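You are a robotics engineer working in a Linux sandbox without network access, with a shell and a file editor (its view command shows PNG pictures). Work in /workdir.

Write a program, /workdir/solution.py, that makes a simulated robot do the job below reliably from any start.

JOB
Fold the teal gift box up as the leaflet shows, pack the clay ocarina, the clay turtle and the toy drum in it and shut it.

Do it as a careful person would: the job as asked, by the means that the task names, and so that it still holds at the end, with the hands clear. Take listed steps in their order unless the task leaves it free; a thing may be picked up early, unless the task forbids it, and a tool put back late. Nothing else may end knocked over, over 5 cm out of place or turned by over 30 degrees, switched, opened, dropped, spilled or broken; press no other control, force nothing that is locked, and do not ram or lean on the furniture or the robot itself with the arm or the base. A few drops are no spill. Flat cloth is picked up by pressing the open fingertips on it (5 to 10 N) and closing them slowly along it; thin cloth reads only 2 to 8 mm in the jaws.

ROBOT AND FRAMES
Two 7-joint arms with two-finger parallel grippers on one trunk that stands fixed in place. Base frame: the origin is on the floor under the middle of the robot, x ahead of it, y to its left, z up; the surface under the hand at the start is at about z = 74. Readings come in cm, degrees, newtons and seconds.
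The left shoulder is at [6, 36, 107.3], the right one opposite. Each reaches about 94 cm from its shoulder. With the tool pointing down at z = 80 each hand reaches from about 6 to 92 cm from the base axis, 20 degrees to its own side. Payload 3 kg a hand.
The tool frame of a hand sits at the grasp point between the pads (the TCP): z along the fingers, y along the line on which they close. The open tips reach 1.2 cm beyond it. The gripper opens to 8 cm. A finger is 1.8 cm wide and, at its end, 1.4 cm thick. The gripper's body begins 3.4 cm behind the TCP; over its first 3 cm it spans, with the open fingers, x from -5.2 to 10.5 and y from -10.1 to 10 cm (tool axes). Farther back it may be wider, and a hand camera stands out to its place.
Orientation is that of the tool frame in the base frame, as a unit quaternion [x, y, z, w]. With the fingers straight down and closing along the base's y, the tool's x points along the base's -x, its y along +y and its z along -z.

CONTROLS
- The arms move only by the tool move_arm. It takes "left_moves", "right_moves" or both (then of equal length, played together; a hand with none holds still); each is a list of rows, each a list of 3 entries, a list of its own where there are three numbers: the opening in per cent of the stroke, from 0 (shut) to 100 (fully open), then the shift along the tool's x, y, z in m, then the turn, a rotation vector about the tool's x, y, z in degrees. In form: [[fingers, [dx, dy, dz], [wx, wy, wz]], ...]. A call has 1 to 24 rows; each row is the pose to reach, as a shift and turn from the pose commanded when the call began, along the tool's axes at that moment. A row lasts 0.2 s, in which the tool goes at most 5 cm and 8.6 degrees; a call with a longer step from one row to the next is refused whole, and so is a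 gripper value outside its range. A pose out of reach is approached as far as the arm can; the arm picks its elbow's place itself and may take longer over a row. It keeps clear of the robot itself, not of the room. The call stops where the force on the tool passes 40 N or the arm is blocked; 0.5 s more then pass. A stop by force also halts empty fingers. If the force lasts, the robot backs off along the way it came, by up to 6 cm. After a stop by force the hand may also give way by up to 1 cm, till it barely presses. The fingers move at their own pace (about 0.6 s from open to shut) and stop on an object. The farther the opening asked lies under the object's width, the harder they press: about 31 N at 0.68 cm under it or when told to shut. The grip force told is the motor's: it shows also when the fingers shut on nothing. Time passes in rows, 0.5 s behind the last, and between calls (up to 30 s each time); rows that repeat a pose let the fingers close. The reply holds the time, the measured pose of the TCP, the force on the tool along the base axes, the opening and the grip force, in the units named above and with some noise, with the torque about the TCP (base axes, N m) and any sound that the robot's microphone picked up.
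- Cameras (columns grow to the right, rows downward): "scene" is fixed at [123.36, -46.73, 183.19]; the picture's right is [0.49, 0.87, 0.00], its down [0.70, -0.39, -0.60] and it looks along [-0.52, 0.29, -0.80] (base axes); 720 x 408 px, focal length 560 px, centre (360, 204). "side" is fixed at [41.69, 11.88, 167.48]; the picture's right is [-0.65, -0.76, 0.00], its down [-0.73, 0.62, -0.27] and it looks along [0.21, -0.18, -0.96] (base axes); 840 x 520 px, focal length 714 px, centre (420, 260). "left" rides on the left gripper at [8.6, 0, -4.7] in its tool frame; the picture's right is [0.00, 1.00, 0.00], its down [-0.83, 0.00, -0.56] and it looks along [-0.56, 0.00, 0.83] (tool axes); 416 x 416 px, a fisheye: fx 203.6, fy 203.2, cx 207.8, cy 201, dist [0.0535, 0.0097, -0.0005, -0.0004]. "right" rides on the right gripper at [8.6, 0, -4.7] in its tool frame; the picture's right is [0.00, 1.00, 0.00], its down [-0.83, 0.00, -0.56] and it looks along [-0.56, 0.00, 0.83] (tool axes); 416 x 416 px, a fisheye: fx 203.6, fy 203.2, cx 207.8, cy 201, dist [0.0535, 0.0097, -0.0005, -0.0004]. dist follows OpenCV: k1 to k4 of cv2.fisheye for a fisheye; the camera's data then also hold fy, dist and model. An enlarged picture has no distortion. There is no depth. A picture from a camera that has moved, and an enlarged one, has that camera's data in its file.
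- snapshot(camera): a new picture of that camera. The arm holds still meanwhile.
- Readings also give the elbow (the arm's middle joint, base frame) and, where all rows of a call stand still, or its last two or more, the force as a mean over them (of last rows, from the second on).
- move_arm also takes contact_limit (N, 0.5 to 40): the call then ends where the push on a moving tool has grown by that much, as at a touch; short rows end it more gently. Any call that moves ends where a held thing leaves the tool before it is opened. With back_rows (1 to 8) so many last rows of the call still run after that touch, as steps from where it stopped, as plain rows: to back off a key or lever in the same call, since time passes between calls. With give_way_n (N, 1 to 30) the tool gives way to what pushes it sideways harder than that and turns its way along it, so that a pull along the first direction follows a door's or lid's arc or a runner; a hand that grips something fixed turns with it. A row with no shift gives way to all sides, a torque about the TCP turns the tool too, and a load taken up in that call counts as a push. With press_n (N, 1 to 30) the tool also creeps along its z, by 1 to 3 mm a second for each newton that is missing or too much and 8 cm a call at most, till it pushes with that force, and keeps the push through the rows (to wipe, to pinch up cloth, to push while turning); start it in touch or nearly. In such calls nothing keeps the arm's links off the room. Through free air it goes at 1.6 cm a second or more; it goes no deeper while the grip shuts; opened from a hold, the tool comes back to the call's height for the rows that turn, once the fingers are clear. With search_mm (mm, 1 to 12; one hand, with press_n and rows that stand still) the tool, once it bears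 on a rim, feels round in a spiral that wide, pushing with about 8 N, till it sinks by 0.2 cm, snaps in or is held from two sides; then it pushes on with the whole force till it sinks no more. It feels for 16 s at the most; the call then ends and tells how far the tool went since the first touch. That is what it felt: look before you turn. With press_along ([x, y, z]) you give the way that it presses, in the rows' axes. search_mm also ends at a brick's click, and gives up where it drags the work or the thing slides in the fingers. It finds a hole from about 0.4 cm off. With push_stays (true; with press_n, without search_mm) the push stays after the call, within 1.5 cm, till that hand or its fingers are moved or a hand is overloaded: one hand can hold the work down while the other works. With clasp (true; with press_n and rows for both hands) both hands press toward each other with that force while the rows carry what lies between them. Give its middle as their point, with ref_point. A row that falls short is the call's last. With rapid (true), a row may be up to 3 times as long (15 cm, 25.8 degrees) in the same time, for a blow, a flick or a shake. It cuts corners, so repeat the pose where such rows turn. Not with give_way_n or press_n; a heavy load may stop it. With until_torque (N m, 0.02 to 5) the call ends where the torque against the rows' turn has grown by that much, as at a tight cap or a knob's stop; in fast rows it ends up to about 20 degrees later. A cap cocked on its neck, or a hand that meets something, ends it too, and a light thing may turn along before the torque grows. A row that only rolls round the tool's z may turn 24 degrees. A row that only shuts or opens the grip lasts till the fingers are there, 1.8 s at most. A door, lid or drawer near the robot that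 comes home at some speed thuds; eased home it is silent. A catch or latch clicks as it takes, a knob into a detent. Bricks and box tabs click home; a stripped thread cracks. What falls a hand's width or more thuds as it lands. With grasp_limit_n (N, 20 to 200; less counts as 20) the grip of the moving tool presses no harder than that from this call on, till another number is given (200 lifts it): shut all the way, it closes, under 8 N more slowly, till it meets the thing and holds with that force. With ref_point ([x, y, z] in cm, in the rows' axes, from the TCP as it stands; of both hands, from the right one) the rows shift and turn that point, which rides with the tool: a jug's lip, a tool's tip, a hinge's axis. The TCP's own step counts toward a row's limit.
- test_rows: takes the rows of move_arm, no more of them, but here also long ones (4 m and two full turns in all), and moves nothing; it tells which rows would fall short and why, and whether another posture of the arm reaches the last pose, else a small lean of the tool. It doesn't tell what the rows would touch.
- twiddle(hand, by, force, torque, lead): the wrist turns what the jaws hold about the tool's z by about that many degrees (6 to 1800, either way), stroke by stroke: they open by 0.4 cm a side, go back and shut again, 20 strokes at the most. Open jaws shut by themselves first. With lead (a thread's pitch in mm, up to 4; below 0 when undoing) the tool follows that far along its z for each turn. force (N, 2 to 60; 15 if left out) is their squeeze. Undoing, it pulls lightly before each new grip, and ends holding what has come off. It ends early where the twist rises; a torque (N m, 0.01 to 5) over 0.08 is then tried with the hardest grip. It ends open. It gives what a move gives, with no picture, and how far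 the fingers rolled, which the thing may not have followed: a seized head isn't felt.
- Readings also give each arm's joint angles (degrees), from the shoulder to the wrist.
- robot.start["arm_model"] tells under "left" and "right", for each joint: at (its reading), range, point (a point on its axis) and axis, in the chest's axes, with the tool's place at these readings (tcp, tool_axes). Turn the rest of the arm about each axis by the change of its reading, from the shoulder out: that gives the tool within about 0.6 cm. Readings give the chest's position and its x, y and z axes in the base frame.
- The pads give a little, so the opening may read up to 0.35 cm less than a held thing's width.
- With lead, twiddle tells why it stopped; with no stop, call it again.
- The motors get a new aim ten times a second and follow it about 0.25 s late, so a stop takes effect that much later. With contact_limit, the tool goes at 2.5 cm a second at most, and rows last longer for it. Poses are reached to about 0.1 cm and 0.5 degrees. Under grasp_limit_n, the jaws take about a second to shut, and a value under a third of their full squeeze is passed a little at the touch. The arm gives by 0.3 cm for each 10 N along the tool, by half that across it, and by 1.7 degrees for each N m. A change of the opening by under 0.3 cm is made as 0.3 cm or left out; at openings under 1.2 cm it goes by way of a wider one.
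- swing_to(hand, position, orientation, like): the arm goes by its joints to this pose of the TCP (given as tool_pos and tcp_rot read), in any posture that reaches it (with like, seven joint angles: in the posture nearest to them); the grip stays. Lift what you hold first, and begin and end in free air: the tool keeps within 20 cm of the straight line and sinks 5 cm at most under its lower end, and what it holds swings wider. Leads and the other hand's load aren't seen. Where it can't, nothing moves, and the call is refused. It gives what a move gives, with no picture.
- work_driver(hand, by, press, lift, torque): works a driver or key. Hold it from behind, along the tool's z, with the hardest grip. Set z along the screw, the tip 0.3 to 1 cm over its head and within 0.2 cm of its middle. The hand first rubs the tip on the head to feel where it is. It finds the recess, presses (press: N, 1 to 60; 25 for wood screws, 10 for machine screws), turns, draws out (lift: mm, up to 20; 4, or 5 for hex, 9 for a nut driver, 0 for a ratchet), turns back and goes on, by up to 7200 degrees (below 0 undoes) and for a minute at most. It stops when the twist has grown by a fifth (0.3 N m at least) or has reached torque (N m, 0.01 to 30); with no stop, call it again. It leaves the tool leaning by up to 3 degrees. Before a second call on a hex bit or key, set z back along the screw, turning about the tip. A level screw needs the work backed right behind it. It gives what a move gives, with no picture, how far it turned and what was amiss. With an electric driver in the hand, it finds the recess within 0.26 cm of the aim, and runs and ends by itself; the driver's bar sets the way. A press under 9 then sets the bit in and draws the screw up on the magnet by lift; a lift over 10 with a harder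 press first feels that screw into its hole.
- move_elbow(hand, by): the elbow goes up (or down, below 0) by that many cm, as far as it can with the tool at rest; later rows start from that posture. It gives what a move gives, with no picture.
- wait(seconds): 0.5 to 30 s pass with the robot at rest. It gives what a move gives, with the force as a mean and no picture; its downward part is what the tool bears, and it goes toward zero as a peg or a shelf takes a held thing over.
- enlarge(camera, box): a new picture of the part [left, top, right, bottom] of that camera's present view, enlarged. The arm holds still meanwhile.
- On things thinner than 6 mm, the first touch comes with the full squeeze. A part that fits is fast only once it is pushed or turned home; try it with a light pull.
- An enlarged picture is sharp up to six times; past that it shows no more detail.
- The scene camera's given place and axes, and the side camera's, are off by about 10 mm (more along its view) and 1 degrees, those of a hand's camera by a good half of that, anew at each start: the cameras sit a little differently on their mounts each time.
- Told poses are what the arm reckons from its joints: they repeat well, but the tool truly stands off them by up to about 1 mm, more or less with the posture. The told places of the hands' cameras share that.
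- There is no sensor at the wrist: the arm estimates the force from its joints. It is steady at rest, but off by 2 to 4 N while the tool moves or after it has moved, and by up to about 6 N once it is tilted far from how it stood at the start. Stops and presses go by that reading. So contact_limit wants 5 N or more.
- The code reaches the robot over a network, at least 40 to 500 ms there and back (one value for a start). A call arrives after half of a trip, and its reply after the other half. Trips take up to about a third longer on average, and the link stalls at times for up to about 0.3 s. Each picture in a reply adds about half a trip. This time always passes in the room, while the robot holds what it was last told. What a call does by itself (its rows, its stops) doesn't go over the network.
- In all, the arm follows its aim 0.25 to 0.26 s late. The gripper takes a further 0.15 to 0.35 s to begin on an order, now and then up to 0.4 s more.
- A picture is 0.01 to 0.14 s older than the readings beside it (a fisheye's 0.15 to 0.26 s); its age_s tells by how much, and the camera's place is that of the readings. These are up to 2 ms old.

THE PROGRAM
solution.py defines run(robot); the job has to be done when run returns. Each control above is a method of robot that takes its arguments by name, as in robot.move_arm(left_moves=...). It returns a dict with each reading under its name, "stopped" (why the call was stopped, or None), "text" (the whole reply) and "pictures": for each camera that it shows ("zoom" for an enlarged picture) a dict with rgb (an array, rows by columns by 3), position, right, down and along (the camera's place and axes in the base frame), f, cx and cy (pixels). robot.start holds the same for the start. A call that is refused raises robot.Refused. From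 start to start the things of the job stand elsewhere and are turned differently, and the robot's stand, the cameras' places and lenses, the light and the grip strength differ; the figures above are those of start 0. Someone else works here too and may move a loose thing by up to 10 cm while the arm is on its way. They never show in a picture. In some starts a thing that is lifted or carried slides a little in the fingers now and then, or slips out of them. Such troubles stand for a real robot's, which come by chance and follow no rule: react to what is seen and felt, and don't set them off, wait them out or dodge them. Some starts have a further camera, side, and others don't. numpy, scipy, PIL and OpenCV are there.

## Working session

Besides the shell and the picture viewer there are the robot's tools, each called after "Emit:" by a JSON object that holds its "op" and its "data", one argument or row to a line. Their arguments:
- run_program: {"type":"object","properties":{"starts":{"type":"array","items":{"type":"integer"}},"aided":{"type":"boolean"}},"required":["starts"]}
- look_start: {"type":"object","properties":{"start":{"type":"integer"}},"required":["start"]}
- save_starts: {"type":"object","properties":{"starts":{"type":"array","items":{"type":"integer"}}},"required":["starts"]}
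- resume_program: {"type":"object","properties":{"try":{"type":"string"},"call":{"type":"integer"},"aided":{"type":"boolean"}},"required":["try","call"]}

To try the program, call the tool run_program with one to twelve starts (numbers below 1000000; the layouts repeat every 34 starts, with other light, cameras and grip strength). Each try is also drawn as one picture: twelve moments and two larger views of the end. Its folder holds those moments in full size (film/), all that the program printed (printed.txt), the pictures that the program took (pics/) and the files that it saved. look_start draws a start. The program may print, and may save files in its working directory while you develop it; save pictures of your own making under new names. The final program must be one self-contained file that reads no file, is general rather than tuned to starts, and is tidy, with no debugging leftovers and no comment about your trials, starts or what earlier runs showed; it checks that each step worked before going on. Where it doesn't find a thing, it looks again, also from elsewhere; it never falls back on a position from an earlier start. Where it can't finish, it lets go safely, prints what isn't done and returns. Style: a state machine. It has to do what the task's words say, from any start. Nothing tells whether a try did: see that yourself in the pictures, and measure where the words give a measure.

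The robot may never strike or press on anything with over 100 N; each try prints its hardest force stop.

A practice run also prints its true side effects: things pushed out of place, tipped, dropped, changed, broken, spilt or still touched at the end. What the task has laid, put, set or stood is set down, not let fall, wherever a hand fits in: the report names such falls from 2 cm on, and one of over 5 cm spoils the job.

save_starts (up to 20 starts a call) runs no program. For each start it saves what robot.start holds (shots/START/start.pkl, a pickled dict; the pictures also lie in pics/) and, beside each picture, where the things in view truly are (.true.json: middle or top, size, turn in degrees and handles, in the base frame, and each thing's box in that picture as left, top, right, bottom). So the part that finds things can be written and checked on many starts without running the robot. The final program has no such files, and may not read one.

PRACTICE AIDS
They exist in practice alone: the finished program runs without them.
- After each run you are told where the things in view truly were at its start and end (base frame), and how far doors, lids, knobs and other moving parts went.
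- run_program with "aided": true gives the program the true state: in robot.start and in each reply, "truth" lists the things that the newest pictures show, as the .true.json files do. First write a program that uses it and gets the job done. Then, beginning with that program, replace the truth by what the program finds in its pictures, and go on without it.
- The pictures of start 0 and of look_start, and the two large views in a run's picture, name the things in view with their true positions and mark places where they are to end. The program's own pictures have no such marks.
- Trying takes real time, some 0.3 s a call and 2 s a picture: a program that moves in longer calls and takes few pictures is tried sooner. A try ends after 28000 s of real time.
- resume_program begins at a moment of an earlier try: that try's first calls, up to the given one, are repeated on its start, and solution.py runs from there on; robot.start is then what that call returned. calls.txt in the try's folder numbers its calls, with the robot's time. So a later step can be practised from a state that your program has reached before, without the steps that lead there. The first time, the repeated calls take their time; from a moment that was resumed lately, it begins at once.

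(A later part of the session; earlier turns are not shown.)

Emit:
{"op": "run_program", "data": {
  "starts": [185,194,176,195],
  "aided": true
}}

```text
start 185: the program ran to its end; ended at 864 s after 418 calls; force stops 0; side effects: none; picture: runs/116_start185/film.png
truly, at the start (base frame, cm): teal gift box middle [53.0, -5.7, 74.1], turned -92.0 degrees; clay ocarina middle [66.3, 11.3, 75.1], turned 101.0 degrees; teal gift box inside top [53.1, -5.7, 74.3], turned -92.0 degrees; clay turtle middle [57.2, 10.2, 75.1], turned 64.0 degrees; toy drum middle [46.3, 12.6, 75.1], turned 154.0 degrees; leaflet middle [55.0, 27.4, 87.3], turned 2.0 degrees; teal gift box right back ear middle [62.3, -16.3, 74.1], turned to 0.0 degrees (shut 90.0, open 0.0); teal gift box right side middle [52.6, -15.9, 74.1], turned to -0.0 degrees (shut 90.0, open 0.0); teal gift box back wall middle [62.7, -6.1, 74.1], turned to -0.0 degrees (shut 90.0, open 0.0); teal gift box right lid wing middle [71.9, -15.6, 74.1], turned to 0.0 degrees (shut 90.0, open 0.0); teal gift box lid middle [71.9, -6.4, 74.1], turned to 0.0 degrees (shut 90.0, open 0.0); teal gift box right front ear middle [42.9, -15.6, 74.1], turned to -0.0 degrees (shut 90.0, open 0.0); teal gift box front wall middle [43.3, -5.4, 74.1], turned to -0.0 degrees (shut 90.0, open 0.0); teal gift box left back ear middle [63.0, 4.1, 74.1], turned to 0.0 degrees (shut 90.0, open 0.0); teal gift box left side middle [53.4, 4.5, 74.1], turned to -0.0 degrees (shut 90.0, open 0.0); teal gift box wall top middle [40.4, -5.3, 74.1], turned to -0.0 degrees (shut 90.0, open 0.0)
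truly, at the end (base frame, cm): teal gift box middle [56.2, -7.6, 74.1], turned 89.0 degrees; clay ocarina middle [54.7, -4.5, 75.4], turned 89.0 degrees; teal gift box inside top [56.0, -7.6, 74.3], turned 89.0 degrees; clay turtle middle [54.8, -10.1, 75.4], turned 84.0 degrees; toy drum middle [59.5, -7.2, 75.4], turned 77.0 degrees; teal gift box left lid wing middle [55.7, -14.7, 77.0], turned to 90.6 degrees (shut 90.0, open 0.0); teal gift box right lid wing middle [55.8, -0.5, 77.0], turned to 95.2 degrees (shut 90.0, open 0.0); teal gift box right side middle [56.3, 0.1, 76.7], turned to 90.0 degrees (shut 90.0, open 0.0); teal gift box left side middle [56.1, -15.2, 76.7], turned to 91.0 degrees (shut 90.0, open 0.0); teal gift box lid middle [55.5, -7.6, 78.9], turned to 95.1 degrees (shut 90.0, open 0.0); leaflet middle [55.0, 27.4, 87.3], turned 2.0 degrees; teal gift box right back ear middle [49.4, -2.7, 76.7], turned to 89.5 degrees (shut 90.0, open 0.0); teal gift box wall top middle [63.1, -7.6, 79.3], turned to 87.2 degrees (shut 90.0, open 0.0); teal gift box left back ear middle [49.3, -12.3, 76.7], turned to 89.5 degrees (shut 90.0, open 0.0); teal gift box left front ear middle [63.0, -12.3, 76.7], turned to 89.6 degrees (shut 90.0, open 0.0); teal gift box right front ear middle [63.1, -2.9, 76.7], turned to 89.6 degrees (shut 90.0, open 0.0)
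truly, parts that move: teal gift box right back ear turns from 90 (shut) to 0 (open) degrees: 0 at the start, -53.3 to 165.3 on the way, 89.5 at the end; teal gift box right side turns from 90 (shut) to 0 (open) degrees: -0 at the start, -8.8 to 154.2 on the way, 90 at the end; teal gift box back wall turns from 90 (shut) to 0 (open) degrees: -0 at the start, -0.2 to 90.5 on the way, 87.7 at the end; teal gift box right lid wing turns from 90 (shut) to 0 (open) degrees: 0 at the start, 0 to 171.5 on the way, 95.2 at the end; teal gift box lid turns from 90 (shut) to 0 (open) degrees: 0 at the start, -0.9 to 95.1 on the way, 95.1 at the end; teal gift box right front ear turns from 90 (shut) to 0 (open) degrees: -0 at the start, -53.4 to 164.1 on the way, 89.6 at the end; teal gift box front wall turns from 90 (shut) to 0 (open) degrees: -0 at the start, -0 to 90.6 on the way, 89.4 at the end; teal gift box left back ear turns from 90 (shut) to 0 (open) degrees: 0 at the start, -49.2 to 162.8 on the way, 89.5 at the end
The box is folded, packed and shut.

start 194: the program ran to its end; ended at 973 s after 399 calls; force stops 0; side effects: none; picture: runs/116_start194/film.png
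truly, at the start (base frame, cm): teal gift box middle [55.5, -0.3, 74.1], turned -121.0 degrees; clay ocarina middle [59.2, 21.1, 75.1], turned -24.0 degrees; teal gift box inside top [55.6, -0.4, 74.3], turned -121.0 degrees; clay turtle middle [67.2, 21.3, 75.1], turned -17.0 degrees; toy drum middle [49.6, 23.4, 75.1], turned 70.0 degrees; teal gift box right side middle [50.2, -9.1, 74.1], turned to -0.0 degrees (shut 90.0, open 0.0); teal gift box right front ear middle [41.9, -4.1, 74.1], turned to -0.0 degrees (shut 90.0, open 0.0); teal gift box front wall middle [47.1, 4.7, 74.1], turned to -0.0 degrees (shut 90.0, open 0.0); leaflet middle [53.0, 39.5, 87.3], turned -3.0 degrees; teal gift box wall top middle [44.7, 6.2, 74.1], turned to -0.0 degrees (shut 90.0, open 0.0); teal gift box right back ear middle [58.5, -14.1, 74.1], turned to 0.0 degrees (shut 90.0, open 0.0); teal gift box inner wall middle [42.2, 7.6, 74.1], turned to 0.0 degrees (shut 90.0, open 0.0); teal gift box back wall middle [63.8, -5.3, 74.1], turned to -0.0 degrees (shut 90.0, open 0.0); teal gift box left side middle [60.7, 8.4, 74.1], turned to -0.0 degrees (shut 90.0, open 0.0); teal gift box left front ear middle [52.4, 13.4, 74.1], turned to -0.0 degrees (shut 90.0, open 0.0); teal gift box right lid wing middle [67.3, -18.1, 74.1], turned to 0.0 degrees (shut 90.0, open 0.0)
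truly, at the end (base frame, cm): teal gift box middle [56.1, -4.9, 74.1], turned 89.0 degrees; clay ocarina middle [54.8, -1.5, 75.4], turned 91.0 degrees; teal gift box inside top [55.9, -4.9, 74.3], turned 89.0 degrees; clay turtle middle [54.5, -7.1, 75.4], turned 96.0 degrees; toy drum middle [59.5, -4.9, 75.4], turned 14.0 degrees; teal gift box left lid wing middle [55.6, -12.0, 77.1], turned to 92.3 degrees (shut 90.0, open 0.0); teal gift box right lid wing middle [55.7, 2.2, 77.1], turned to 92.3 degrees (shut 90.0, open 0.0); teal gift box left side middle [56.0, -12.5, 76.7], turned to 91.4 degrees (shut 90.0, open 0.0); teal gift box right side middle [56.2, 2.7, 76.7], turned to 89.8 degrees (shut 90.0, open 0.0); teal gift box lid middle [55.4, -4.9, 79.0], turned to 94.4 degrees (shut 90.0, open 0.0); teal gift box right back ear middle [49.3, 0.0, 76.7], turned to 89.5 degrees (shut 90.0, open 0.0); teal gift box wall top middle [63.0, -5.0, 79.3], turned to 85.5 degrees (shut 90.0, open 0.0); teal gift box left back ear middle [49.2, -9.6, 76.6], turned to 89.5 degrees (shut 90.0, open 0.0); teal gift box left front ear middle [62.9, -9.7, 76.6], turned to 89.6 degrees (shut 90.0, open 0.0); teal gift box right front ear middle [63.0, -0.3, 76.7], turned to 89.6 degrees (shut 90.0, open 0.0); teal gift box inner wall middle [62.6, -5.0, 76.8], turned to 93.7 degrees (shut 90.0, open 0.0)
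truly, parts that move: teal gift box right side turns from 90 (shut) to 0 (open) degrees: -0 at the start, -12.6 to 154 on the way, 89.8 at the end; teal gift box right front ear turns from 90 (shut) to 0 (open) degrees: -0 at the start, -53 to 160.9 on the way, 89.6 at the end; teal gift box front wall turns from 90 (shut) to 0 (open) degrees: -0 at the start, -0.2 to 90.6 on the way, 89.5 at the end; teal gift box wall top turns from 90 (shut) to 0 (open) degrees: -0 at the start, -0 to 97.8 on the way, 85.5 at the end; teal gift box right back ear turns from 90 (shut) to 0 (open) degrees: 0 at the start, -52.9 to 164.8 on the way, 89.5 at the end; teal gift box inner wall turns from 90 (shut) to 0 (open) degrees: 0 at the start, 0 to 110 on the way, 93.7 at the end; teal gift box back wall turns from 90 (shut) to 0 (open) degrees: -0 at the start, -0.1 to 90.5 on the way, 86.6 at the end; teal gift box left side turns from 90 (shut) to 0 (open) degrees: -0 at the start, -0 to 152.1 on the way, 91.4 at the end
The box is folded, packed and shut.

start 176: the program ran to its end; ended at 928 s after 415 calls; force stops 1, the hardest at 40 N; side effects: none; picture: runs/116_start176/film.png
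truly, at the start (base frame, cm): teal gift box middle [51.8, -1.6, 74.1], turned -114.0 degrees; clay ocarina middle [69.7, 21.8, 75.1], turned -45.0 degrees; teal gift box inside top [52.0, -1.7, 74.3], turned -114.0 degrees; clay turtle middle [70.3, 11.7, 75.1], turned -14.0 degrees; toy drum middle [61.8, 17.7, 75.1], turned 70.0 degrees; leaflet middle [58.5, 37.2, 87.3], turned 2.0 degrees; teal gift box right side middle [47.6, -10.9, 74.1], turned to -0.0 degrees (shut 90.0, open 0.0); teal gift box right back ear middle [56.4, -14.9, 74.1], turned to 0.0 degrees (shut 90.0, open 0.0); teal gift box back wall middle [60.7, -5.6, 74.1], turned to -0.0 degrees (shut 90.0, open 0.0); teal gift box right front ear middle [38.7, -6.9, 74.1], turned to -0.0 degrees (shut 90.0, open 0.0); teal gift box right lid wing middle [65.6, -17.8, 74.1], turned to 0.0 degrees (shut 90.0, open 0.0); teal gift box lid middle [69.1, -9.4, 74.1], turned to 0.0 degrees (shut 90.0, open 0.0); teal gift box front wall middle [42.9, 2.4, 74.1], turned to -0.0 degrees (shut 90.0, open 0.0); teal gift box wall top middle [40.3, 3.6, 74.1], turned to -0.0 degrees (shut 90.0, open 0.0); teal gift box left side middle [56.0, 7.7, 74.1], turned to -0.0 degrees (shut 90.0, open 0.0); teal gift box left back ear middle [64.8, 3.7, 74.1], turned to 0.0 degrees (shut 90.0, open 0.0)
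truly, at the end (base frame, cm): teal gift box middle [56.7, -4.8, 74.1], turned 89.0 degrees; clay ocarina middle [55.1, -1.4, 75.4], turned 76.0 degrees; teal gift box inside top [56.6, -4.8, 74.3], turned 89.0 degrees; clay turtle middle [55.2, -7.3, 75.4], turned 63.0 degrees; toy drum middle [59.8, -4.2, 75.4], turned 155.0 degrees; teal gift box right lid wing middle [56.4, 2.3, 77.1], turned to 92.0 degrees (shut 90.0, open 0.0); teal gift box left lid wing middle [56.2, -11.9, 77.1], turned to 91.7 degrees (shut 90.0, open 0.0); teal gift box right side middle [56.8, 2.9, 76.7], turned to 89.6 degrees (shut 90.0, open 0.0); teal gift box left side middle [56.6, -12.4, 76.7], turned to 91.2 degrees (shut 90.0, open 0.0); teal gift box lid middle [56.0, -4.8, 79.0], turned to 94.3 degrees (shut 90.0, open 0.0); teal gift box right back ear middle [49.9, 0.1, 76.7], turned to 89.5 degrees (shut 90.0, open 0.0); teal gift box wall top middle [63.6, -4.9, 79.3], turned to 80.1 degrees (shut 90.0, open 0.0); teal gift box left back ear middle [49.8, -9.4, 76.6], turned to 89.5 degrees (shut 90.0, open 0.0); teal gift box right front ear middle [63.6, -0.1, 76.7], turned to 89.6 degrees (shut 90.0, open 0.0); teal gift box left front ear middle [63.5, -9.6, 76.6], turned to 89.6 degrees (shut 90.0, open 0.0); teal gift box back wall middle [49.5, -4.7, 76.7], turned to 87.6 degrees (shut 90.0, open 0.0)
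truly, parts that move: teal gift box right side turns from 90 (shut) to 0 (open) degrees: -0 at the start, -8.4 to 152.1 on the way, 89.6 at the end; teal gift box right back ear turns from 90 (shut) to 0 (open) degrees: 0 at the start, -46.1 to 161.5 on the way, 89.5 at the end; teal gift box back wall turns from 90 (shut) to 0 (open) degrees: -0 at the start, -0.2 to 90.5 on the way, 87.6 at the end; teal gift box right front ear turns from 90 (shut) to 0 (open) degrees: -0 at the start, -46.1 to 161.2 on the way, 89.6 at the end; teal gift box right lid wing turns from 90 (shut) to 0 (open) degrees: 0 at the start, 0 to 171.4 on the way, 92 at the end; teal gift box lid turns from 90 (shut) to 0 (open) degrees: 0 at the start, -0.7 to 94.3 on the way, 94.3 at the end; teal gift box front wall turns from 90 (shut) to 0 (open) degrees: -0 at the start, -0.6 to 90.5 on the way, 89.5 at the end; teal gift box wall top turns from 90 (shut) to 0 (open) degrees: -0 at the start, -0 to 83.2 on the way, 80.1 at the end
Trouble with front wall: stopped in row 3 (right hand): the force on the tool passed its limit at 40 N (the readings are from after the stop); the commanded pose is now the measured one
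Trouble with pack: the clay ocarina was missed
The box is folded, packed and shut.

start 195: the program ran to its end; ended at 872 s after 417 calls; force stops 0; side effects: none; picture: runs/116_start195/film.png
truly, at the start (base frame, cm): teal gift box middle [46.8, -8.3, 74.1], turned -80.0 degrees; clay ocarina middle [81.4, 6.2, 75.1], turned -26.0 degrees; teal gift box inside top [47.0, -8.3, 74.3], turned -80.0 degrees; clay turtle middle [67.4, 13.1, 75.1], turned -11.0 degrees; toy drum middle [41.9, 10.4, 75.1], turned 178.0 degrees; leaflet middle [59.0, 32.2, 87.3], turned 1.0 degrees; teal gift box right side middle [48.5, -18.4, 74.1], turned to -0.0 degrees (shut 90.0, open 0.0); teal gift box right back ear middle [58.1, -16.8, 74.1], turned to 0.0 degrees (shut 90.0, open 0.0); teal gift box right front ear middle [38.9, -20.0, 74.1], turned to -0.0 degrees (shut 90.0, open 0.0); teal gift box left back ear middle [54.6, 3.4, 74.1], turned to 0.0 degrees (shut 90.0, open 0.0); teal gift box left lid wing middle [64.3, 3.9, 74.1], turned to 0.0 degrees (shut 90.0, open 0.0); teal gift box back wall middle [56.4, -6.7, 74.1], turned to -0.0 degrees (shut 90.0, open 0.0); teal gift box right lid wing middle [67.3, -14.1, 74.1], turned to 0.0 degrees (shut 90.0, open 0.0); teal gift box front wall middle [37.2, -10.0, 74.1], turned to -0.0 degrees (shut 90.0, open 0.0); teal gift box left side middle [45.1, 1.7, 74.1], turned to -0.0 degrees (shut 90.0, open 0.0); teal gift box wall top middle [34.4, -10.4, 74.1], turned to -0.0 degrees (shut 90.0, open 0.0)
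truly, at the end (base frame, cm): teal gift box middle [56.6, -7.3, 74.1], turned 90.0 degrees; clay ocarina middle [54.4, -3.6, 75.4], turned -111.0 degrees; teal gift box inside top [56.4, -7.3, 74.3], turned 90.0 degrees; clay turtle middle [55.1, -9.8, 75.4], turned 94.0 degrees; toy drum middle [59.8, -6.7, 75.4], turned 170.0 degrees; teal gift box right lid wing middle [56.2, -0.1, 77.0], turned to 90.7 degrees (shut 90.0, open 0.0); teal gift box left lid wing middle [56.1, -14.5, 77.0], turned to 90.0 degrees (shut 90.0, open 0.0); teal gift box right side middle [56.7, 0.4, 76.7], turned to 89.7 degrees (shut 90.0, open 0.0); teal gift box left side middle [56.6, -14.9, 76.7], turned to 90.2 degrees (shut 90.0, open 0.0); teal gift box lid middle [55.9, -7.3, 78.9], turned to 95.1 degrees (shut 90.0, open 0.0); teal gift box right back ear middle [49.8, -2.4, 76.7], turned to 89.7 degrees (shut 90.0, open 0.0); teal gift box wall top middle [63.5, -7.3, 79.3], turned to 84.2 degrees (shut 90.0, open 0.0); teal gift box left back ear middle [49.7, -12.0, 76.7], turned to 89.5 degrees (shut 90.0, open 0.0); teal gift box right front ear middle [63.5, -2.6, 76.7], turned to 89.6 degrees (shut 90.0, open 0.0); teal gift box left front ear middle [63.4, -12.0, 76.7], turned to 89.6 degrees (shut 90.0, open 0.0); teal gift box back wall middle [49.4, -7.2, 76.7], turned to 87.7 degrees (shut 90.0, open 0.0)
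truly, parts that move: teal gift box right side turns from 90 (shut) to 0 (open) degrees: -0 at the start, -6.3 to 153.1 on the way, 89.7 at the end; teal gift box right back ear turns from 90 (shut) to 0 (open) degrees: 0 at the start, -49.1 to 160.2 on the way, 89.7 at the end; teal gift box right front ear turns from 90 (shut) to 0 (open) degrees: -0 at the start, -49.2 to 161.4 on the way, 89.6 at the end; teal gift box left back ear turns from 90 (shut) to 0 (open) degrees: 0 at the start, -44.1 to 160.8 on the way, 89.5 at the end; teal gift box left lid wing turns from 90 (shut) to 0 (open) degrees: 0 at the start, 0 to 170.6 on the way, 90 at the end; teal gift box back wall turns from 90 (shut) to 0 (open) degrees: -0 at the start, -0.2 to 90.5 on the way, 87.7 at the end; teal gift box right lid wing turns from 90 (shut) to 0 (open) degrees: 0 at the start, 0 to 171.5 on the way, 90.7 at the end; teal gift box front wall turns from 90 (shut) to 0 (open) degrees: -0 at the start, -0.1 to 90.6 on the way, 89.5 at the end
Trouble with inner wall: the right hand slipped off the ears
The box is folded, packed and shut.
```

```bash
cd /workdir; cp dev/final_v3.py solution.py; grep -c . runs/116_*/log.txt; grep -n '^## ' runs/116_*/log.txt | cut -c1-200
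```

```text
runs/116_start176/log.txt:468
runs/116_start185/log.txt:467
runs/116_start194/log.txt:445
runs/116_start195/log.txt:464
runs/116_start176/log.txt:153:## Trouble with front wall: stopped in row 3 (right hand): the force on the tool passed its limit at 40 N (the readings are from after the stop); the commanded pose is no
runs/116_start176/log.txt:361:## Trouble with pack: the clay ocarina was missed
runs/116_start176/log.txt:467:## The box is folded, packed and shut.
runs/116_start185/log.txt:466:## The box is folded, packed and shut.
runs/116_start194/log.txt:444:## The box is folded, packed and shut.
runs/116_start195/log.txt:217:## Trouble with inner wall: the right hand slipped off the ears
runs/116_start195/log.txt:463:## The box is folded, packed and shut.
```

```bash
cd /workdir; cat dev/probe.py; sed -n 1,70p runs/115_start185/calls.txt | awk '{printf "%s | ", $0}' | cut -c1-3000; echo; sed -n 1,75p runs/116_start185/log.txt | cut -c1-230
```

```text
import re
class Dry(Arms):
    def __init__(s,real):
        s.aim=dict(real.aim); s.track=[]; s.n=0; s.stale=set()
    def _send(s,rows,o):
        for i in range(len(next(iter(rows.values())))):
            for h in rows: s.aim[h]=rows[h][i]
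            s.track.append(dict(s.aim))
        return False
    def measured(s,h): return s.aim[h]
    def opening(s,h): return 0.3
    def touch(s,h,goal,step=0): 
        a=s.aim[h]; return s.go(h,a._replace(place=(a.place+goal.place)/2)) and False
    def force(s,h): return np.zeros(3)
class DryFolder(Folder):
    def lift_edge(s,hand,crease,head,bite,top=48):
        a=s.arms; e=crease.length
        a.go(hand,over(crease.finger_back(e+.9,0,head),a.tips(hand)[2]-TABLE),crease.finger_back(e+.9,0,head),crease.finger_back(*crease.on_panel(top,e),head,15),crease.finger_back(e+1,2.2,head,10))
def feat(t): return np.concatenate([np.r_[t[h].place,t[h].place-20*t[h].axes[:,2],t[h].place+10*t[h].axes[:,0]] for h in HANDS])
def thin(track,n=24):
    P=np.array([feat(t) for t in track]); keep=[0,len(P)-1]
    while len(keep)<n+1:
        best=(0.3,None)
        for a,b in zip(keep,keep[1:]):
            if b-a<2: continue
            d=P[b]-P[a]; q=P[a+1:b]-P[a]; t=np.clip(q@d/max(d@d,1e-9),0,1); e=np.linalg.norm(q-t[:,None]*d,axis=1)
            if e.max()>best[0]: best=(e.max(),a+1+int(e.argmax()))
        if best[1] is None: break
        keep=sorted(keep+[best[1]])
    return [track[i] for i in keep[1:]]
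def probe(robot,arms,box,name,fn,keep=1.0):
    d=Dry(arms); d.track.append(dict(d.aim))
    try: fn(DryFolder(d))
    except Failed as e: pass
    tr=thin(d.track); moves={}
    for h in HANDS:
        place,axes,_=arms.aim[h]
        moves[h+'_moves']=[[float(np.clip(t[h].opening*12.5,0,100)),((t[h].place-place)@axes/100).tolist(),np.degrees(Rotation.from_matrix(axes.T@t[h].axes).as_rotvec()).tolist()] for t in tr]
    try: text=robot.test_rows(**moves)['text']
    except robot.Refused as e: return name+':REFUSED '+str(e)[:60]
    out=[]
    for line in text.split('\n'):
        for row,why,by,deg in re.findall(r'row (\d+)[ :(]+([^;]*); short by ([\d.]+) cm and ([\d.]+)',line):
            h='left' if line.startswith('left') else 'right'; t=tr[int(row)-1]
            out.append((float(by)+float(deg)/5,'%s r%s %s %s/%s L%s R%s'%(h[0],row,why[-14:],by,deg,np.round(box.local(t['left'].place)),np.round(box.local(t['right'].place)))))
    if not out and 'short' in text and 'none' not in text.lower(): return name+':? '+text[:200]
    return name+':'+max(out)[1] if out and max(out)[0]>0.15 else ''
1 1.2 s move_arm | 2 3.2 s move_arm | 3 4.4 s swing_to | 4 4.5 s enlarge | 5 4.6 s enlarge | 6 8.5 s move_arm | 7 8.5 s enlarge | 8 8.7 s enlarge | 9 12.1 s move_arm | 10 13.3 s swing_to | 11 13.4 s enlarge | 12 13.5 s enlarge | 13 19.9 s move_arm | 14 21.2 s move_arm | 15 22.8 s move_arm | 16 28.2 s move_arm | 17 29.6 s move_arm | 18 30.9 s move_arm | 19 32.3 s move_arm | 20 34.0 s move_arm | 21 35.5 s swing_to | 22 35.6 s enlarge | 23 35.7 s enlarge | 24 40.0 s move_arm | 25 41.4 s move_arm | 26 43.0 s move_arm | 27 45.1 s move_arm | 28 46.3 s move_arm | 29 47.7 s move_arm | 30 49.3 s move_arm | 31 49.3 s enlarge | 32 49.4 s enlarge | 33 53.0 s move_arm | 34 55.8 s move_arm | 35 57.3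 s move_arm | 36 58.7 s move_arm | 37 61.5 s move_arm | 38 63.0 s move_arm | 39 65.6 s move_arm | 40 66.4 s move_arm | 41 68.3 s move_arm | 42 69.1 s move_arm | 43 69.9 s move_arm | 44 74.1 s move_arm | 45 75.6 s move_arm | 46 79.2 s move_arm | 47 84.7 s move_arm | 48 85.6 s move_arm | 49 86.3 s move_arm | 50 87.0 s move_arm | 51 88.2 s move_arm | 52 89.5 s move_arm | 53 91.3 s move_arm | 54 91.4 s enlarge | 55 91.5 s enlarge | 56 93.5 s move_arm | 57 96.3 s move_arm | 58 97.8 s move_arm | 59 99.1 s move_arm | 60 102.3 s move_arm | 61 108.0 s move_arm | 62 111.3 s move_arm | 63 113.3 s move_arm | 64 114.1 s move_arm | 65 115.5 s move_arm | 66 117.2 s move_arm | 67 118.5 s swing_to | 68 118.5 s enlarge | 69 118.7 s enlarge | 70 122.0 s move_arm | 

STATE survey call 0 t0
  1 t1 survey/send  L(48.50 28.60 32.99|0 0 0|8.0) R(59.55 -14.99 33.02|-1 0 0|8.0) 
  2 t3 views_from/send  L(62.03 15.02 29.98|-2 4 -0|8.0) R(58.95 -14.98 30.01|-1 1 2|8.0) 
  3 t4 swing right [13.1, 28.2, 5.8, 80.6, 8.0, 103.8, 18.5] [1.4, 29.5, 21.2, 80.7, 2.4, 103.4, 22.7] 
  6 t8 views_from/send  L(15.04 5.97 27.96|2 -0 0|8.0) R(-15.00 5.94 28.02|1 -0 1|8.0) box -0.0 0.5 t0 
  9 t12 views_from/send  L(14.09 11.01 28.98|2 0 2|8.0) R(-17.84 15.24 29.01|2 -0 1|8.0) box -0.0 0.5 t0 
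  10 t13 swing left [0.0, 20.4, 29.4, 98.4, -11.1, 64.2, -147.3] [13.1, 18.5, 14.4, 98.6, -5.2, 63.6, -151.0] 
TOYS oca(17.3 12.3)e0.4 tur(15.3 3.7)e0.7 dru(17.9 -7.2)e0.1
DESK 29.0 -27.5 [ 52.96  -5.61 267.96] {'left': array([-0.15, -0.  , -0.17,  0.13, -0.25, -0.39]), 'right': array([ 0.64, -0.12, -0.66,  0.11, -0.4 , -0.12])} {'name': 'teal gift box', 'centre': [53.0, -5.7, 74.1], 'size': [15.3, 
STATE place call 12 t13
  13 t20 drag/send  L(11.70 0.62 1.05|-1 -2 1|5.9) R(-8.65 0.60 0.97|1 0 0|5.9) 
  14 t21 drag/send*  L(11.71 0.60 0.38|2 -0 1|5.9) R(-8.67 0.57 0.40|1 -2 1|5.9) 
  15 t23 drag/send  L(11.67 0.66 0.36|2 -2 8|5.9) R(-8.67 0.59 0.38|-2 -6 10|5.9) 
  16 t28 drag/send  L(-1.60 -4.55 0.36|5 -0 6|5.9) R(-21.79 -3.77 0.39|5 -0 12|5.9) box -12.4 -3.3 t0 
  17 t30 drag/send  L(-3.92 -5.47 0.35|4 -0 8|5.9) R(-24.32 -4.77 0.02|5 0 6|5.9) box -14.7 -3.9 t0 rs=-8
  18 t31 drag/send  L(-3.91 -5.53 3.12|1 -0 -1|5.9) R(-24.42 -4.87 2.75|1 -0 -0|5.9) box -14.7 -4.0 t0 rs=-1
     resync right 0.30 0.0
  19 t33 rise/send  L(12.04 -0.71 16.36|1 -0 1|5.9) R(-15.15 -0.76 16.01|1 -1 1|5.9) box -2.2 0.4 t0 
  20 t36 views_from/send  L(15.06 5.95 28.02|1 0 0|8.0) R(-14.93 5.89 28.06|1 -0 1|8.0) box -2.2 0.4 t0 
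  21 t37 swing right [-39.7, -12.4, 42.2, 134.9, 10.4, 54.4, -94.1] [-18.0, -9.8, 21.1, 135.0, 4.5, 53.8, -89.7] 
LOOK 23 (48.4 -20.1 269.8) mis 0.017 cpu 0.1 err -0.07 0.05 -0.2 
TOYS oca(31.5 17.5)e0.4 tur(29.7 8.5)e0.7 dru(33.0 -2.1)e0.2
  24 t42 drag/send  L(9.89 0.10 1.07|2 0 1|6.0) R(-10.52 -0.15 1.05|0 -1 1|6.0) 
  25 t43 drag/send*  L(9.90 0.09 0.38|2 1 1|6.0) R(-10.50 -0.15 0.26|1 -1 1|6.0) 
  26 t45 drag/send  L(9.88 0.09 0.36|3 -1 9|6.0) R(-10.50 -0.13 -0.12|-1 -0 7|6.0) rs=-9
  27 t47 drag/send  L(12.20 -0.29 0.38|-6 1 12|6.0) R(-8.06 -0.27 0.25|-6 -0 9|6.0) box 2.1 -0.2 t1 rs=-7
  28 t48 drag/send  L(12.58 -0.41 2.72|0 0 -0|6.0) R(-7.81 -0.45 2.86|0 -0 1|6.0) box 2.3 -0.2 t0 rs=-1
     resync left 0.77 0.0
     resync right 0.49 0.0
  29 t49 rise/send  L(13.75 -0.10 15.95|0 -1 0|6.0) R(-13.22 0.02 16.14|1 -0 1|6.0) 
  30 t51 views_from/send  L(15.04 5.89 27.96|-1 -0 -1|8.0) R(-14.97 6.14 28.00|1 -1 2|8.0) 
LOOK 32 (48.1 -17.7 270.3) mis 0.017 cpu 0.1 err -0.11 0.08 0.3 
TOYS oca(28.9 18.0)e0.3 tur(27.2 8.9)e0.7 dru(30.7 -1.6)e0.4
STATE place call 32 t51
STATE sides call 32 t51
  33 t55 fold_side/send  L(3.78 0.00 12.03|2 1 -1|4.0) R(-15.96 0.15 12.07|-0 -2 1|0.0) 
  34 t57 hold/send  L(3.75 0.00 1.02|-0 1 1|4.0) 
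  35 t59 touch/send*  L(3.72 0.05 0.42|0 0 -1|4.0)  q [39.6, 44.3, 9.6, 106.9, 0.3, 22.1, -43.7] [-12.3, 1.7, 15.3, 151.6, -1.5, 27.2, -176.0]
  36 t60 press/send  L(3.71 0.05 0.37|8 -6 25|4.0) 
  37 t63 lift_edge/send  R(-15.11 0.01 1.58|2 -0 1|0.0) 
  38 t65 touch/send  R(-14.90 0.01 0.39|0 -1 1|0.0)  q [39.7, 44.5, 9.5, 106.7, 0.1, 22.1, -43.6] [-5.4, 23.4, 6.5, 148.1, -17.4, 9.6, -162.7]
  39 t67 touch/send  R(-14.92 0.02 -0.12|1 -0 2|0.0)  q [39.6, 44.5, 9.5, 106.7, 0.1, 22.0, -43.6] [-4.9, 24.3, 5.9, 147.7, -17.8, 8.9, -162.3]
  40 t68 lift_edge/send  R(-14.76 0.01 0.14|1 -1 0|0.0) 
  41 t70 touch/send*  R(-14.19 0.03 0.12|-0 -1 1|0.0)  q [39.6, 44.5, 9.5, 106.6, 0.1, 22.0, -43.6] [-4.3, 23.9, 6.3, 147.8, -17.8, 9.3, -161.4]
  42 t71 lift_edge/send  R(-14.16 0.03 0.10|-5 -1 5|0.0) 
  43 t71 lift_edge/send  R(-14.14 0.03 0.10|-8 -3 6|0.0) 
  44 t76 lift_edge/send  R(-12.34 0.06 3.56|-7 -2 5|0.0) rs=48
  45 t77 lift_edge/send  R(-15.18 0.06 1.93|2 -1 0|0.0) rs=20
  46 t81 push_over/send  R(-13.43 -0.07 0.45|2 -1 0|0.0) 
  47 t86 push_over/send  R(-5.98 -0.01 2.98|-2 -2 2|0.0) rs=134 q [39.5, 44.5, 9.6, 106.6, 0.1, 22.0, -43.6] [3.8, 19.8, 12.3, 147.5, 21.4, 12.0, -95.9] the left forearm leant on something, up to 14 N
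  48 t90 push_over/send  R(-5.04 -0.00 1.86|-5 -3 12|0.0) rbe=-53 rs=154 rfe=-53 q [39.5, 44.6, 9.6, 106.6, 0.1, 21.9, -43.7] [-8.1, 23.5, 21.4, 147.3, 2.1, 9.2, -80.7] the left forearm leant on something, up to 14 N
  49 t92 push_over/send  R(-10.02 -0.06 3.82|2 -1 1|0.0) rbe=-27 rs=82 rfe=-26
  50 t92 fold_side/send  R(-10.05 -0.05 7.75|0 -2 -0|0.0) 
  51 t94 rise/send  L(7.76 -0.03 14.69|2 -0 -0|4.0) R(-13.84 0.05 23.46|1 -0 -0|0.0) 
     resync left 1.31 0.0
  52 t96 views_from/send  L(14.98 5.92 28.03|1 0 -2|8.0) R(-14.89 6.06 27.92|1 -0 0|8.0) 
LOOK 54 (48.2 -17.6 270.1) mis 0.036 cpu 0.2 err -0.11 -0.01 0.1 ls=-1/0 rs=81/82
TOYS oca(28.8 17.8)e0.4 tur(27.2 8.7)e0.7 dru(30.5 -2.0)e0.3
STATE sides call 54 t96
  55 t99 fold_side/send  L(15.98 0.01 12.01|1 0 1|0.0) R(-3.74 0.07 11.88|-0 -1 0|4.0) 
  56 t102 hold/send  R(-3.81 -0.04 0.92|0 -1 2|4.0) 
  57 t103 touch/send*  R(-3.86 0.00 0.45|-0 -0 2|4.0)  q [22.5, 21.1, 19.1, 123.8, -11.3, 36.9, -130.3] [-9.6, 27.3, 22.6, 146.1, -5.2, 7.0, -74.5]
  58 t105 press/send  R(-3.85 0.02 0.40|-2 -5 26|4.0) 
  59 t108 lift_edge/send  L(15.03 0.00 1.61|1 -0 1|0.0) 
  60 t109 touch/send  L(14.93 -0.05 0.40|1 0 0|0.0)  q [27.1, 37.3, 13.9, 119.2, -19.5, 25.8, -123.9] [-8.8, 27.3, 21.9, 146.0, -5.5, 6.7, -74.1]
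  61 t112 touch/send  L(14.89 -0.05 -0.05|2 -0 3|0.0)  q [27.3, 37.9, 13.7, 119.0, -19.8, 25.3, -123.7] [-8.8, 27.3, 21.9, 146.0, -5.5, 6.8, -74.1]
  62 t112 lift_edge/send  L(14.77 0.00 0.06|1 -0 -0|0.0) 
  63 t115 touch/send*  L(13.91 -0.07 0.11|1 -0 -1|0.0)  q [27.9, 38.4, 13.9, 117.6, -19.7, 26.3, -123.1] [-8.8, 27.3, 21.9, 146.0, -5.5, 6.8, -74.1]
  64 t115 lift_edge/send  L(13.87 -0.03 0.07|9 -3 4|0.0) 
  65 t116 lift_edge/send  L(13.87 -0.01 0.06|11 -2 4|0.0) 
  66 t120 lift_edge/send  L(12.11 0.09 3.46|10 -0 3|0.0) ls=47
  67 t122 lift_edge/send  L(14.90 0.05 1.91|2 1 1|0.0) ls=20
  68 t125 push_over/send  L(13.12 0.02 0.47|1 -0 1|0.0) 
  69 t130 push_over/send  L(5.61 0.04 2.97|5 1 2|0.0) ls=134
  70 t134 push_over/send  L(4.74 0.03 1.93|12 -5 12|0.0) lbe=-49 ls=153 lfe=-49
```

```bash
cd /workdir; sed -n 138,156p runs/116_start176/log.txt | cut -c1-250; echo; sed -n 350,364p runs/116_start176/log.txt | cut -c1-250; echo; sed -n 208,220p runs/116_start195/log.txt | cut -c1-250; sed -n 220,240p runs/116_start195/log.txt | cut -c1-200
```

```text
  128 t286 rise/send  L(3.93 -17.48 18.34|-0 1 0|0.0) R(-6.83 16.43 14.75|-0 -0 -2|0.0) 
     resync right 1.27 0.0
  129 t289 views_from/send  L(15.08 6.75 27.98|-1 0 -0|8.0) R(-14.93 6.78 28.01|-1 1 -1|8.0) 
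  130 t291 swing left [38.7, 7.5, -6.9, 115.1, 1.1, 57.5, -58.7] [20.7, 7.6, 11.8, 115.0, -1.8, 57.5, -56.5] 
LOOK 132 (48.5 -9.9 269.6) mis 0.026 cpu 0.2 err 0.08 -0.04 -0.4 ls=78/74 rs=83/82 fw=3/1 wt=30/40 iw=14/4
TOYS oca(32.2 21.2)e0.5 tur(21.8 21.1)e0.5 dru(27.6 13.2)e0.1
STATE front wall call 132 t291
  133 t296 hold_lid_flat/send  R(-2.72 16.50 14.04|-1 -0 -2|0.0) 
  134 t299 hold/send  R(-2.70 16.43 1.46|-3 1 -0|0.0) 
  135 t301 touch/send*  R(-2.70 16.54 0.80|-0 2 1|0.0)  q [20.8, 7.6, 11.7, 115.0, -1.8, 57.5, -56.5] [-6.8, 55.1, 29.0, 88.9, -8.4, 57.7, -161.5]
  136 t302 press/send  R(-2.69 16.53 0.59|-4 -8 22|0.0) 
  137 t306 raise_front/send  L(-0.04 -13.99 2.28|-1 1 2|8.0) 
  138 t311 raise_front/send  L(-0.04 -12.88 2.40|0 0 2|1.0) box -0.0 0.6 t0 fw=4 wt=59 iw=7
FULL "time_s: 312.1\nleft_tool_pos: [36.43, -9.71, 77.76]\nleft_tcp_rot: [0.708, 0.705, -0.024, 0.032]\nleft_contact_force: [2.7, -1.1, 0.5]\nleft_mean force: [4.15, -1.96, 0.5]\nleft_torque: [-0.01, -0.04, -0.08]\nleft_opening: 0.3\nleft_grasp_force
  139 t312 grip/send*  L(-0.01 -12.10 2.51|-1 3 0|0.3) box -0.0 0.4 t0 wt=69 iw=15 stopped in row 3 (right hand): the force on the tool passed its limit at 40 N (the readings are from after the stop); the commanded pose is now the me
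## Trouble with front wall: stopped in row 3 (right hand): the force on the tool passed its limit at 40 N (the readings are from after the stop); the commanded pose is now the measured one
  140 t314 free/send  L(-0.08 -12.33 2.52|-0 -1 0|1.3) box -0.1 0.5 t0 wt=62 iw=8
  141 t315 free/send  L(-0.02 -12.30 5.49|-1 1 0|1.3) box -0.1 0.6 t8 bw=4 l=4 wt=51
  142 t316 free/send  R(-2.70 16.86 3.53|-2 0 -1|0.0) box -0.1 1.3 t8 wt=46

LOOK 309 (43.7 -5.7 269.3) mis 0.042 cpu 0.3 err 0.01 -0.13 0.3 bw=25/26 l=1/-0 f=50/48 lw=94/92 rw=97/93
TOYS oca(28.0 25.9)e0.3 tur(18.0 25.9)e0.5 dru(23.6 17.9)e0.1
STATE wings call 309 t698
STATE pack call 309 t698
  310 t702 stand_aside/send  R(-30.23 4.69 35.04|-1 1 0|8.0) 
  311 t704 pick_up/send  L(25.99 27.12 12.36|-2 1 1|7.3) 
  312 t706 swing left [7.1, 42.1, 12.4, 84.8, -20.7, 67.2, -32.8] [33.1, 43.5, -21.2, 85.3, 3.8, 65.0, -46.2] 
  313 t707 pick_up/send  L(26.01 27.05 9.36|-2 1 0|7.3) 
  315 t711 pick_up/send  L(27.51 26.24 3.47|-1 -0 0|7.3) MOVED ocarina 7.2 -5.5 
  316 t713 touch/send  L(28.17 25.81 0.82|-1 0 -1|7.3)  q [30.6, 52.0, -18.6, 89.0, 4.3, 52.6, -45.9] [-13.7, -24.3, 12.6, 138.4, 5.2, 65.3, -94.7]
  317 t717 grip/send  L(28.17 25.82 0.84|-1 0 -1|0.0) 
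## Trouble with pack: the clay ocarina was missed
  318 t718 free/send  L(28.13 25.82 3.83|-1 0 -1|0.0) 
  319 t720 free/send  R(-30.19 4.70 37.98|-1 1 -2|8.0) 
  320 t721 rise/send  L(31.20 25.69 15.96|-1 0 -1|0.0) R(-30.18 4.73 37.94|-1 1 -2|8.0) 

  188 t395 views_from/send  L(15.06 8.53 27.98|-1 0 -0|8.0) R(-15.02 8.73 27.95|2 1 0|8.0) 
LOOK 190 (48.1 -12.9 -90.3) mis 0.048 cpu 0.1 err -0.04 -0.04 -0.3 ls=76/72 rs=84/82 fw=41/39 wt=31/36 iw=2/-0 lbe=103/83 rbe=87/83
TOYS oca(19.5 33.4)e0.4 tur(26.2 18.7)e0.5 dru(23.3 -6.2)e0.2
STATE inner wall call 190 t395
  191 t397 tuck_front/send  L(3.11 -18.21 14.30|-0 1 0|4.6) 
  192 t401 hold_ears/send  R(0.00 6.91 6.65|-1 2 -1|8.0) 
  193 t403 touch/send*  R(-0.03 6.87 6.21|0 2 -1|8.0)  q [32.8, 11.4, 28.7, 135.6, -8.2, 32.8, -22.6] [-9.4, 44.7, 34.7, 101.1, -11.5, 71.2, -149.7]
  194 t408 press/send  R(0.18 7.00 4.30|-0 1 12|5.0) box 1.5 -0.5 t1 rs=87 rbe=92 lbe=76 ls=92
  195 t410 press/send  R(0.20 7.02 4.25|-0 0 16|5.0) box 1.5 -0.5 t1 
## Trouble with inner wall: the right hand slipped off the ears
  196 t411 free/send  L(3.16 -18.21 17.36|-3 0 -1|4.6) box 1.5 -0.5 t1 
  197 t412 free/send  R(0.05 6.85 6.61|0 2 -2|5.0) box 1.6 -0.7 t0 rs=82 rbe=83 ls=82
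     resync right 0.67 0.0
     resync right 0.67 0.0
  198 t413 rise/send  L(5.53 -18.20 26.76|-1 0 -1|4.6) R(-2.39 6.91 16.04|0 3 -1|5.0) box 1.6 -0.7 t0 
  199 t416 views_from/send  L(15.15 11.30 28.02|0 -0 -1|8.0) R(-15.09 11.40 27.98|1 1 0|8.0) box 1.6 -0.7 t0 
LOOK 201 (47.5 -11.2 -91.1) mis 0.033 cpu 0.3 err -0.09 -0.06 -0.1 ls=86/82 rs=84/82 fw=39/38 wt=35/36 iw=-1/-0 lbe=115/78 rbe=107/83
TOYS oca(18.3 33.9)e0.4 tur(24.8 19.0)e0.5 dru(21.6 -5.8)e0.2
STATE inner wall call 201 t416
  202 t419 tuck_front/send  L(3.10 -18.20 14.28|-2 1 -0|4.6) 
  203 t423 hold_ears/send  R(-0.07 6.92 6.72|-1 3 -1|8.0) 
  204 t425 touch/send*  R(-0.05 6.98 5.86|-1 2 -0|8.0) lbe=76 q [32.7, 8.3, 28.4, 139.5, -5.6, 31.4, -25.5] [-7.9, 44.9, 34.6, 101.4, -10.9, 70.0, -148.0]
  205 t430 press/send  R(0.17 7.09 5.13|0 2 14|4.9) box -0.3 -0.1 t0 rs=90 lbe=74 ls=92 lfe=88
  206 t432 press/send  R(0.17 7.10 5.11|2 2 15|4.9) box -0.3 -0.1 t1 
  207 t433 tuck_front/send  L(3.12 -18.16 7.35|-2 0 1|4.6) box -0.3 -0.1 t1 
  208 t438 tuck_front/send  L(3.12 -6.73 5.90|-2 -4 2|4.5) box -0.3 -0.1 t0 rfe=90 fw=90 wt=71 iw=14
  209 t442 tuck_front/send  L(3.08 -6.44 1.40|-2 2 4|4.3) box -0.3 -0.1 t0 wt=98 iw=53
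  210 t445 seat_tabs/send  L(3.16 -6.70 1.44|-2 3 4|2.3) box -0.3 -0.6 t1 lbe=67 wt=93 iw=68
  211 t446 grip/send  L(3.15 -6.98 1.45|-2 -3 5|1.6) box -0.3 -0.6 t1 wt=77 iw=93
  212 t449 seat_tabs/send  L(3.02 -7.17 1.31|-2 -5 1|0.9) box -0.4 -0.4 t0 wt=72 iw=108
  213 t450 grip/send  L(3.04 -7.16 1.29|-1 -5 0|0.9) box -0.4 -0.4 t0 
  214 t452 seat_tabs/send  L(3.05 -7.14 1.30|-1 -5 0|0.9) box -0.4 -0.4 t0 
  215 t453 touch/send*  L(3.04 -7.12 1.26|-3 -2 2|0.9) box -0.4 -0.4 t0  q [33.1, 34.8, 16.4, 123.6, -20.7, 22.7, -25.6] [-8.0, 45.9, 34.5, 101.1, -11.0, 68.8, -148.6]
  216 t455 press/send  L(2.99 -7.09 0.90|3 -5 20|0.9) box -0.4 -0.3 t0 wt=80 iw=100 heard: click, click
```

```bash
cd /workdir; for f in runs/09*/log.txt runs/1*/log.txt; do grep -H 'leant\|was blocked' $f | grep -v '^[^:]*:\(FULL\|##\)' | sed 's/runs\///; s/\/log.txt//' | awk '{s=$0; sub(/.*\] /,"",s); print $1,$2,$4,$5,$6,$7, substr(s,1,90)}'; done | cut -c1-200 | tail -70; ls runs | tr '\n' ' ' | tail -c 2500
```

```text
092_start124: 294 touch/send L(22.53 -21.89 1.02|0 the left forearm leant on something, up to 25 N
092_start124: 295 grip/send L(22.49 -21.90 1.07|0 the left forearm leant on something, up to 26 N
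092_start124: 296 lay_in/send L(-1.83 1.90 7.09|1 the left forearm leant on something, up to 24 N
105_start158: 308 touch/send L(16.00 -23.34 1.49|0 the left forearm leant on something, up to 33 N hardest press of base, trunk or arm so far
105_start158: 309 grip/send L(15.79 -23.27 1.63|-1 the left forearm leant on something, up to 33 N hardest press of base, trunk or arm so far
105_start158: 310 lay_in/send L(-2.30 1.82 7.27|-1 the left forearm leant on something, up to 21 N hardest press of base, trunk or arm so far
116_start185: 47 push_over/send R(-5.98 -0.01 2.98|-2 the left forearm leant on something, up to 14 N
116_start185: 48 push_over/send R(-5.04 -0.00 1.86|-5 the left forearm leant on something, up to 14 N
10_start25 011_start25 012_start2 013_start2 014_start2 015_start2 016_start2 017_start2 018_start2 019_start2 020_start2 021_start2 022_start2 023_start2 024_start2 025_start2 026_start2 027_start2 028_start2 029_start2 030_start2 031_start2 032_start2 033_start2 034_start2 036_start11 036_start13 036_start14 036_start15 036_start16 036_start17 036_start22 036_start23 036_start26 036_start30 036_start5 036_start6 037_start13 037_start15 037_start2 037_start26 038_start13 039_start13 040_start2 041_start36 041_start47 041_start49 041_start60 042_start47 043_start60 044_start36 045_start36 046_start36 047_start36 048_start60 049_start60 050_start60 051_start36 052_start36 053_start36 054_start36 055_start36 056_start36 057_start60 058_start60 059_start60 060_start34 060_start41 060_start45 060_start58 061_start34 062_start58 063_start58 064_start34 065_start38 065_start40 065_start50 065_start57 065_start61 065_start63 065_start67 065_start68 066_start68 067_start61 068_start69 068_start71 068_start73 068_start75 068_start77 068_start79 068_start81 068_start83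 069_start83 070_start83 071_start77 072_start77 073_start77 074_start77 075_start42 075_start44 075_start46 075_start48 075_start51 075_start52 075_start59 075_start64 076_start42 077_start52 078_start44 079_start101 079_start53 079_start54 079_start55 079_start56 079_start62 079_start65 079_start66 079_start70 079_start72 079_start92 079_start94 081_start54 082_start94 083_start56 084_start65 085_start102 085_start107 085_start112 085_start117 085_start119 085_start121 085_start122 085_start124 085_start128 085_start133 085_start134 085_start135 086_start124 087_start121 088_start134 089_start121 090_start122 091_start135 092_start124 093_start134 094_start122 095_start134 096_start121 097_start124 098_start124 099_start134 100_start124 101_start121 102_start137 102_start138 102_start139 102_start140 102_start142 102_start143 102_start144 102_start145 102_start147 102_start148 102_start149 102_start150 103_start152 103_start154 103_start156 103_start157 103_start158 103_start159 103_start160 103_start161 103_start163 103_start164 103_start165 103_start166 104_start152 105_start158 106_start158 107_start158 108_start156 109_start152 110_start152 111_start152 112_start157 113_start157 114_start157 115_start170 115_start176 115_start180 115_start185 115_start186 115_start190 115_start191 115_start192 115_start194 115_start195 115_start196 115_start197 116_start176 116_start185 116_start194 116_start195 
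```

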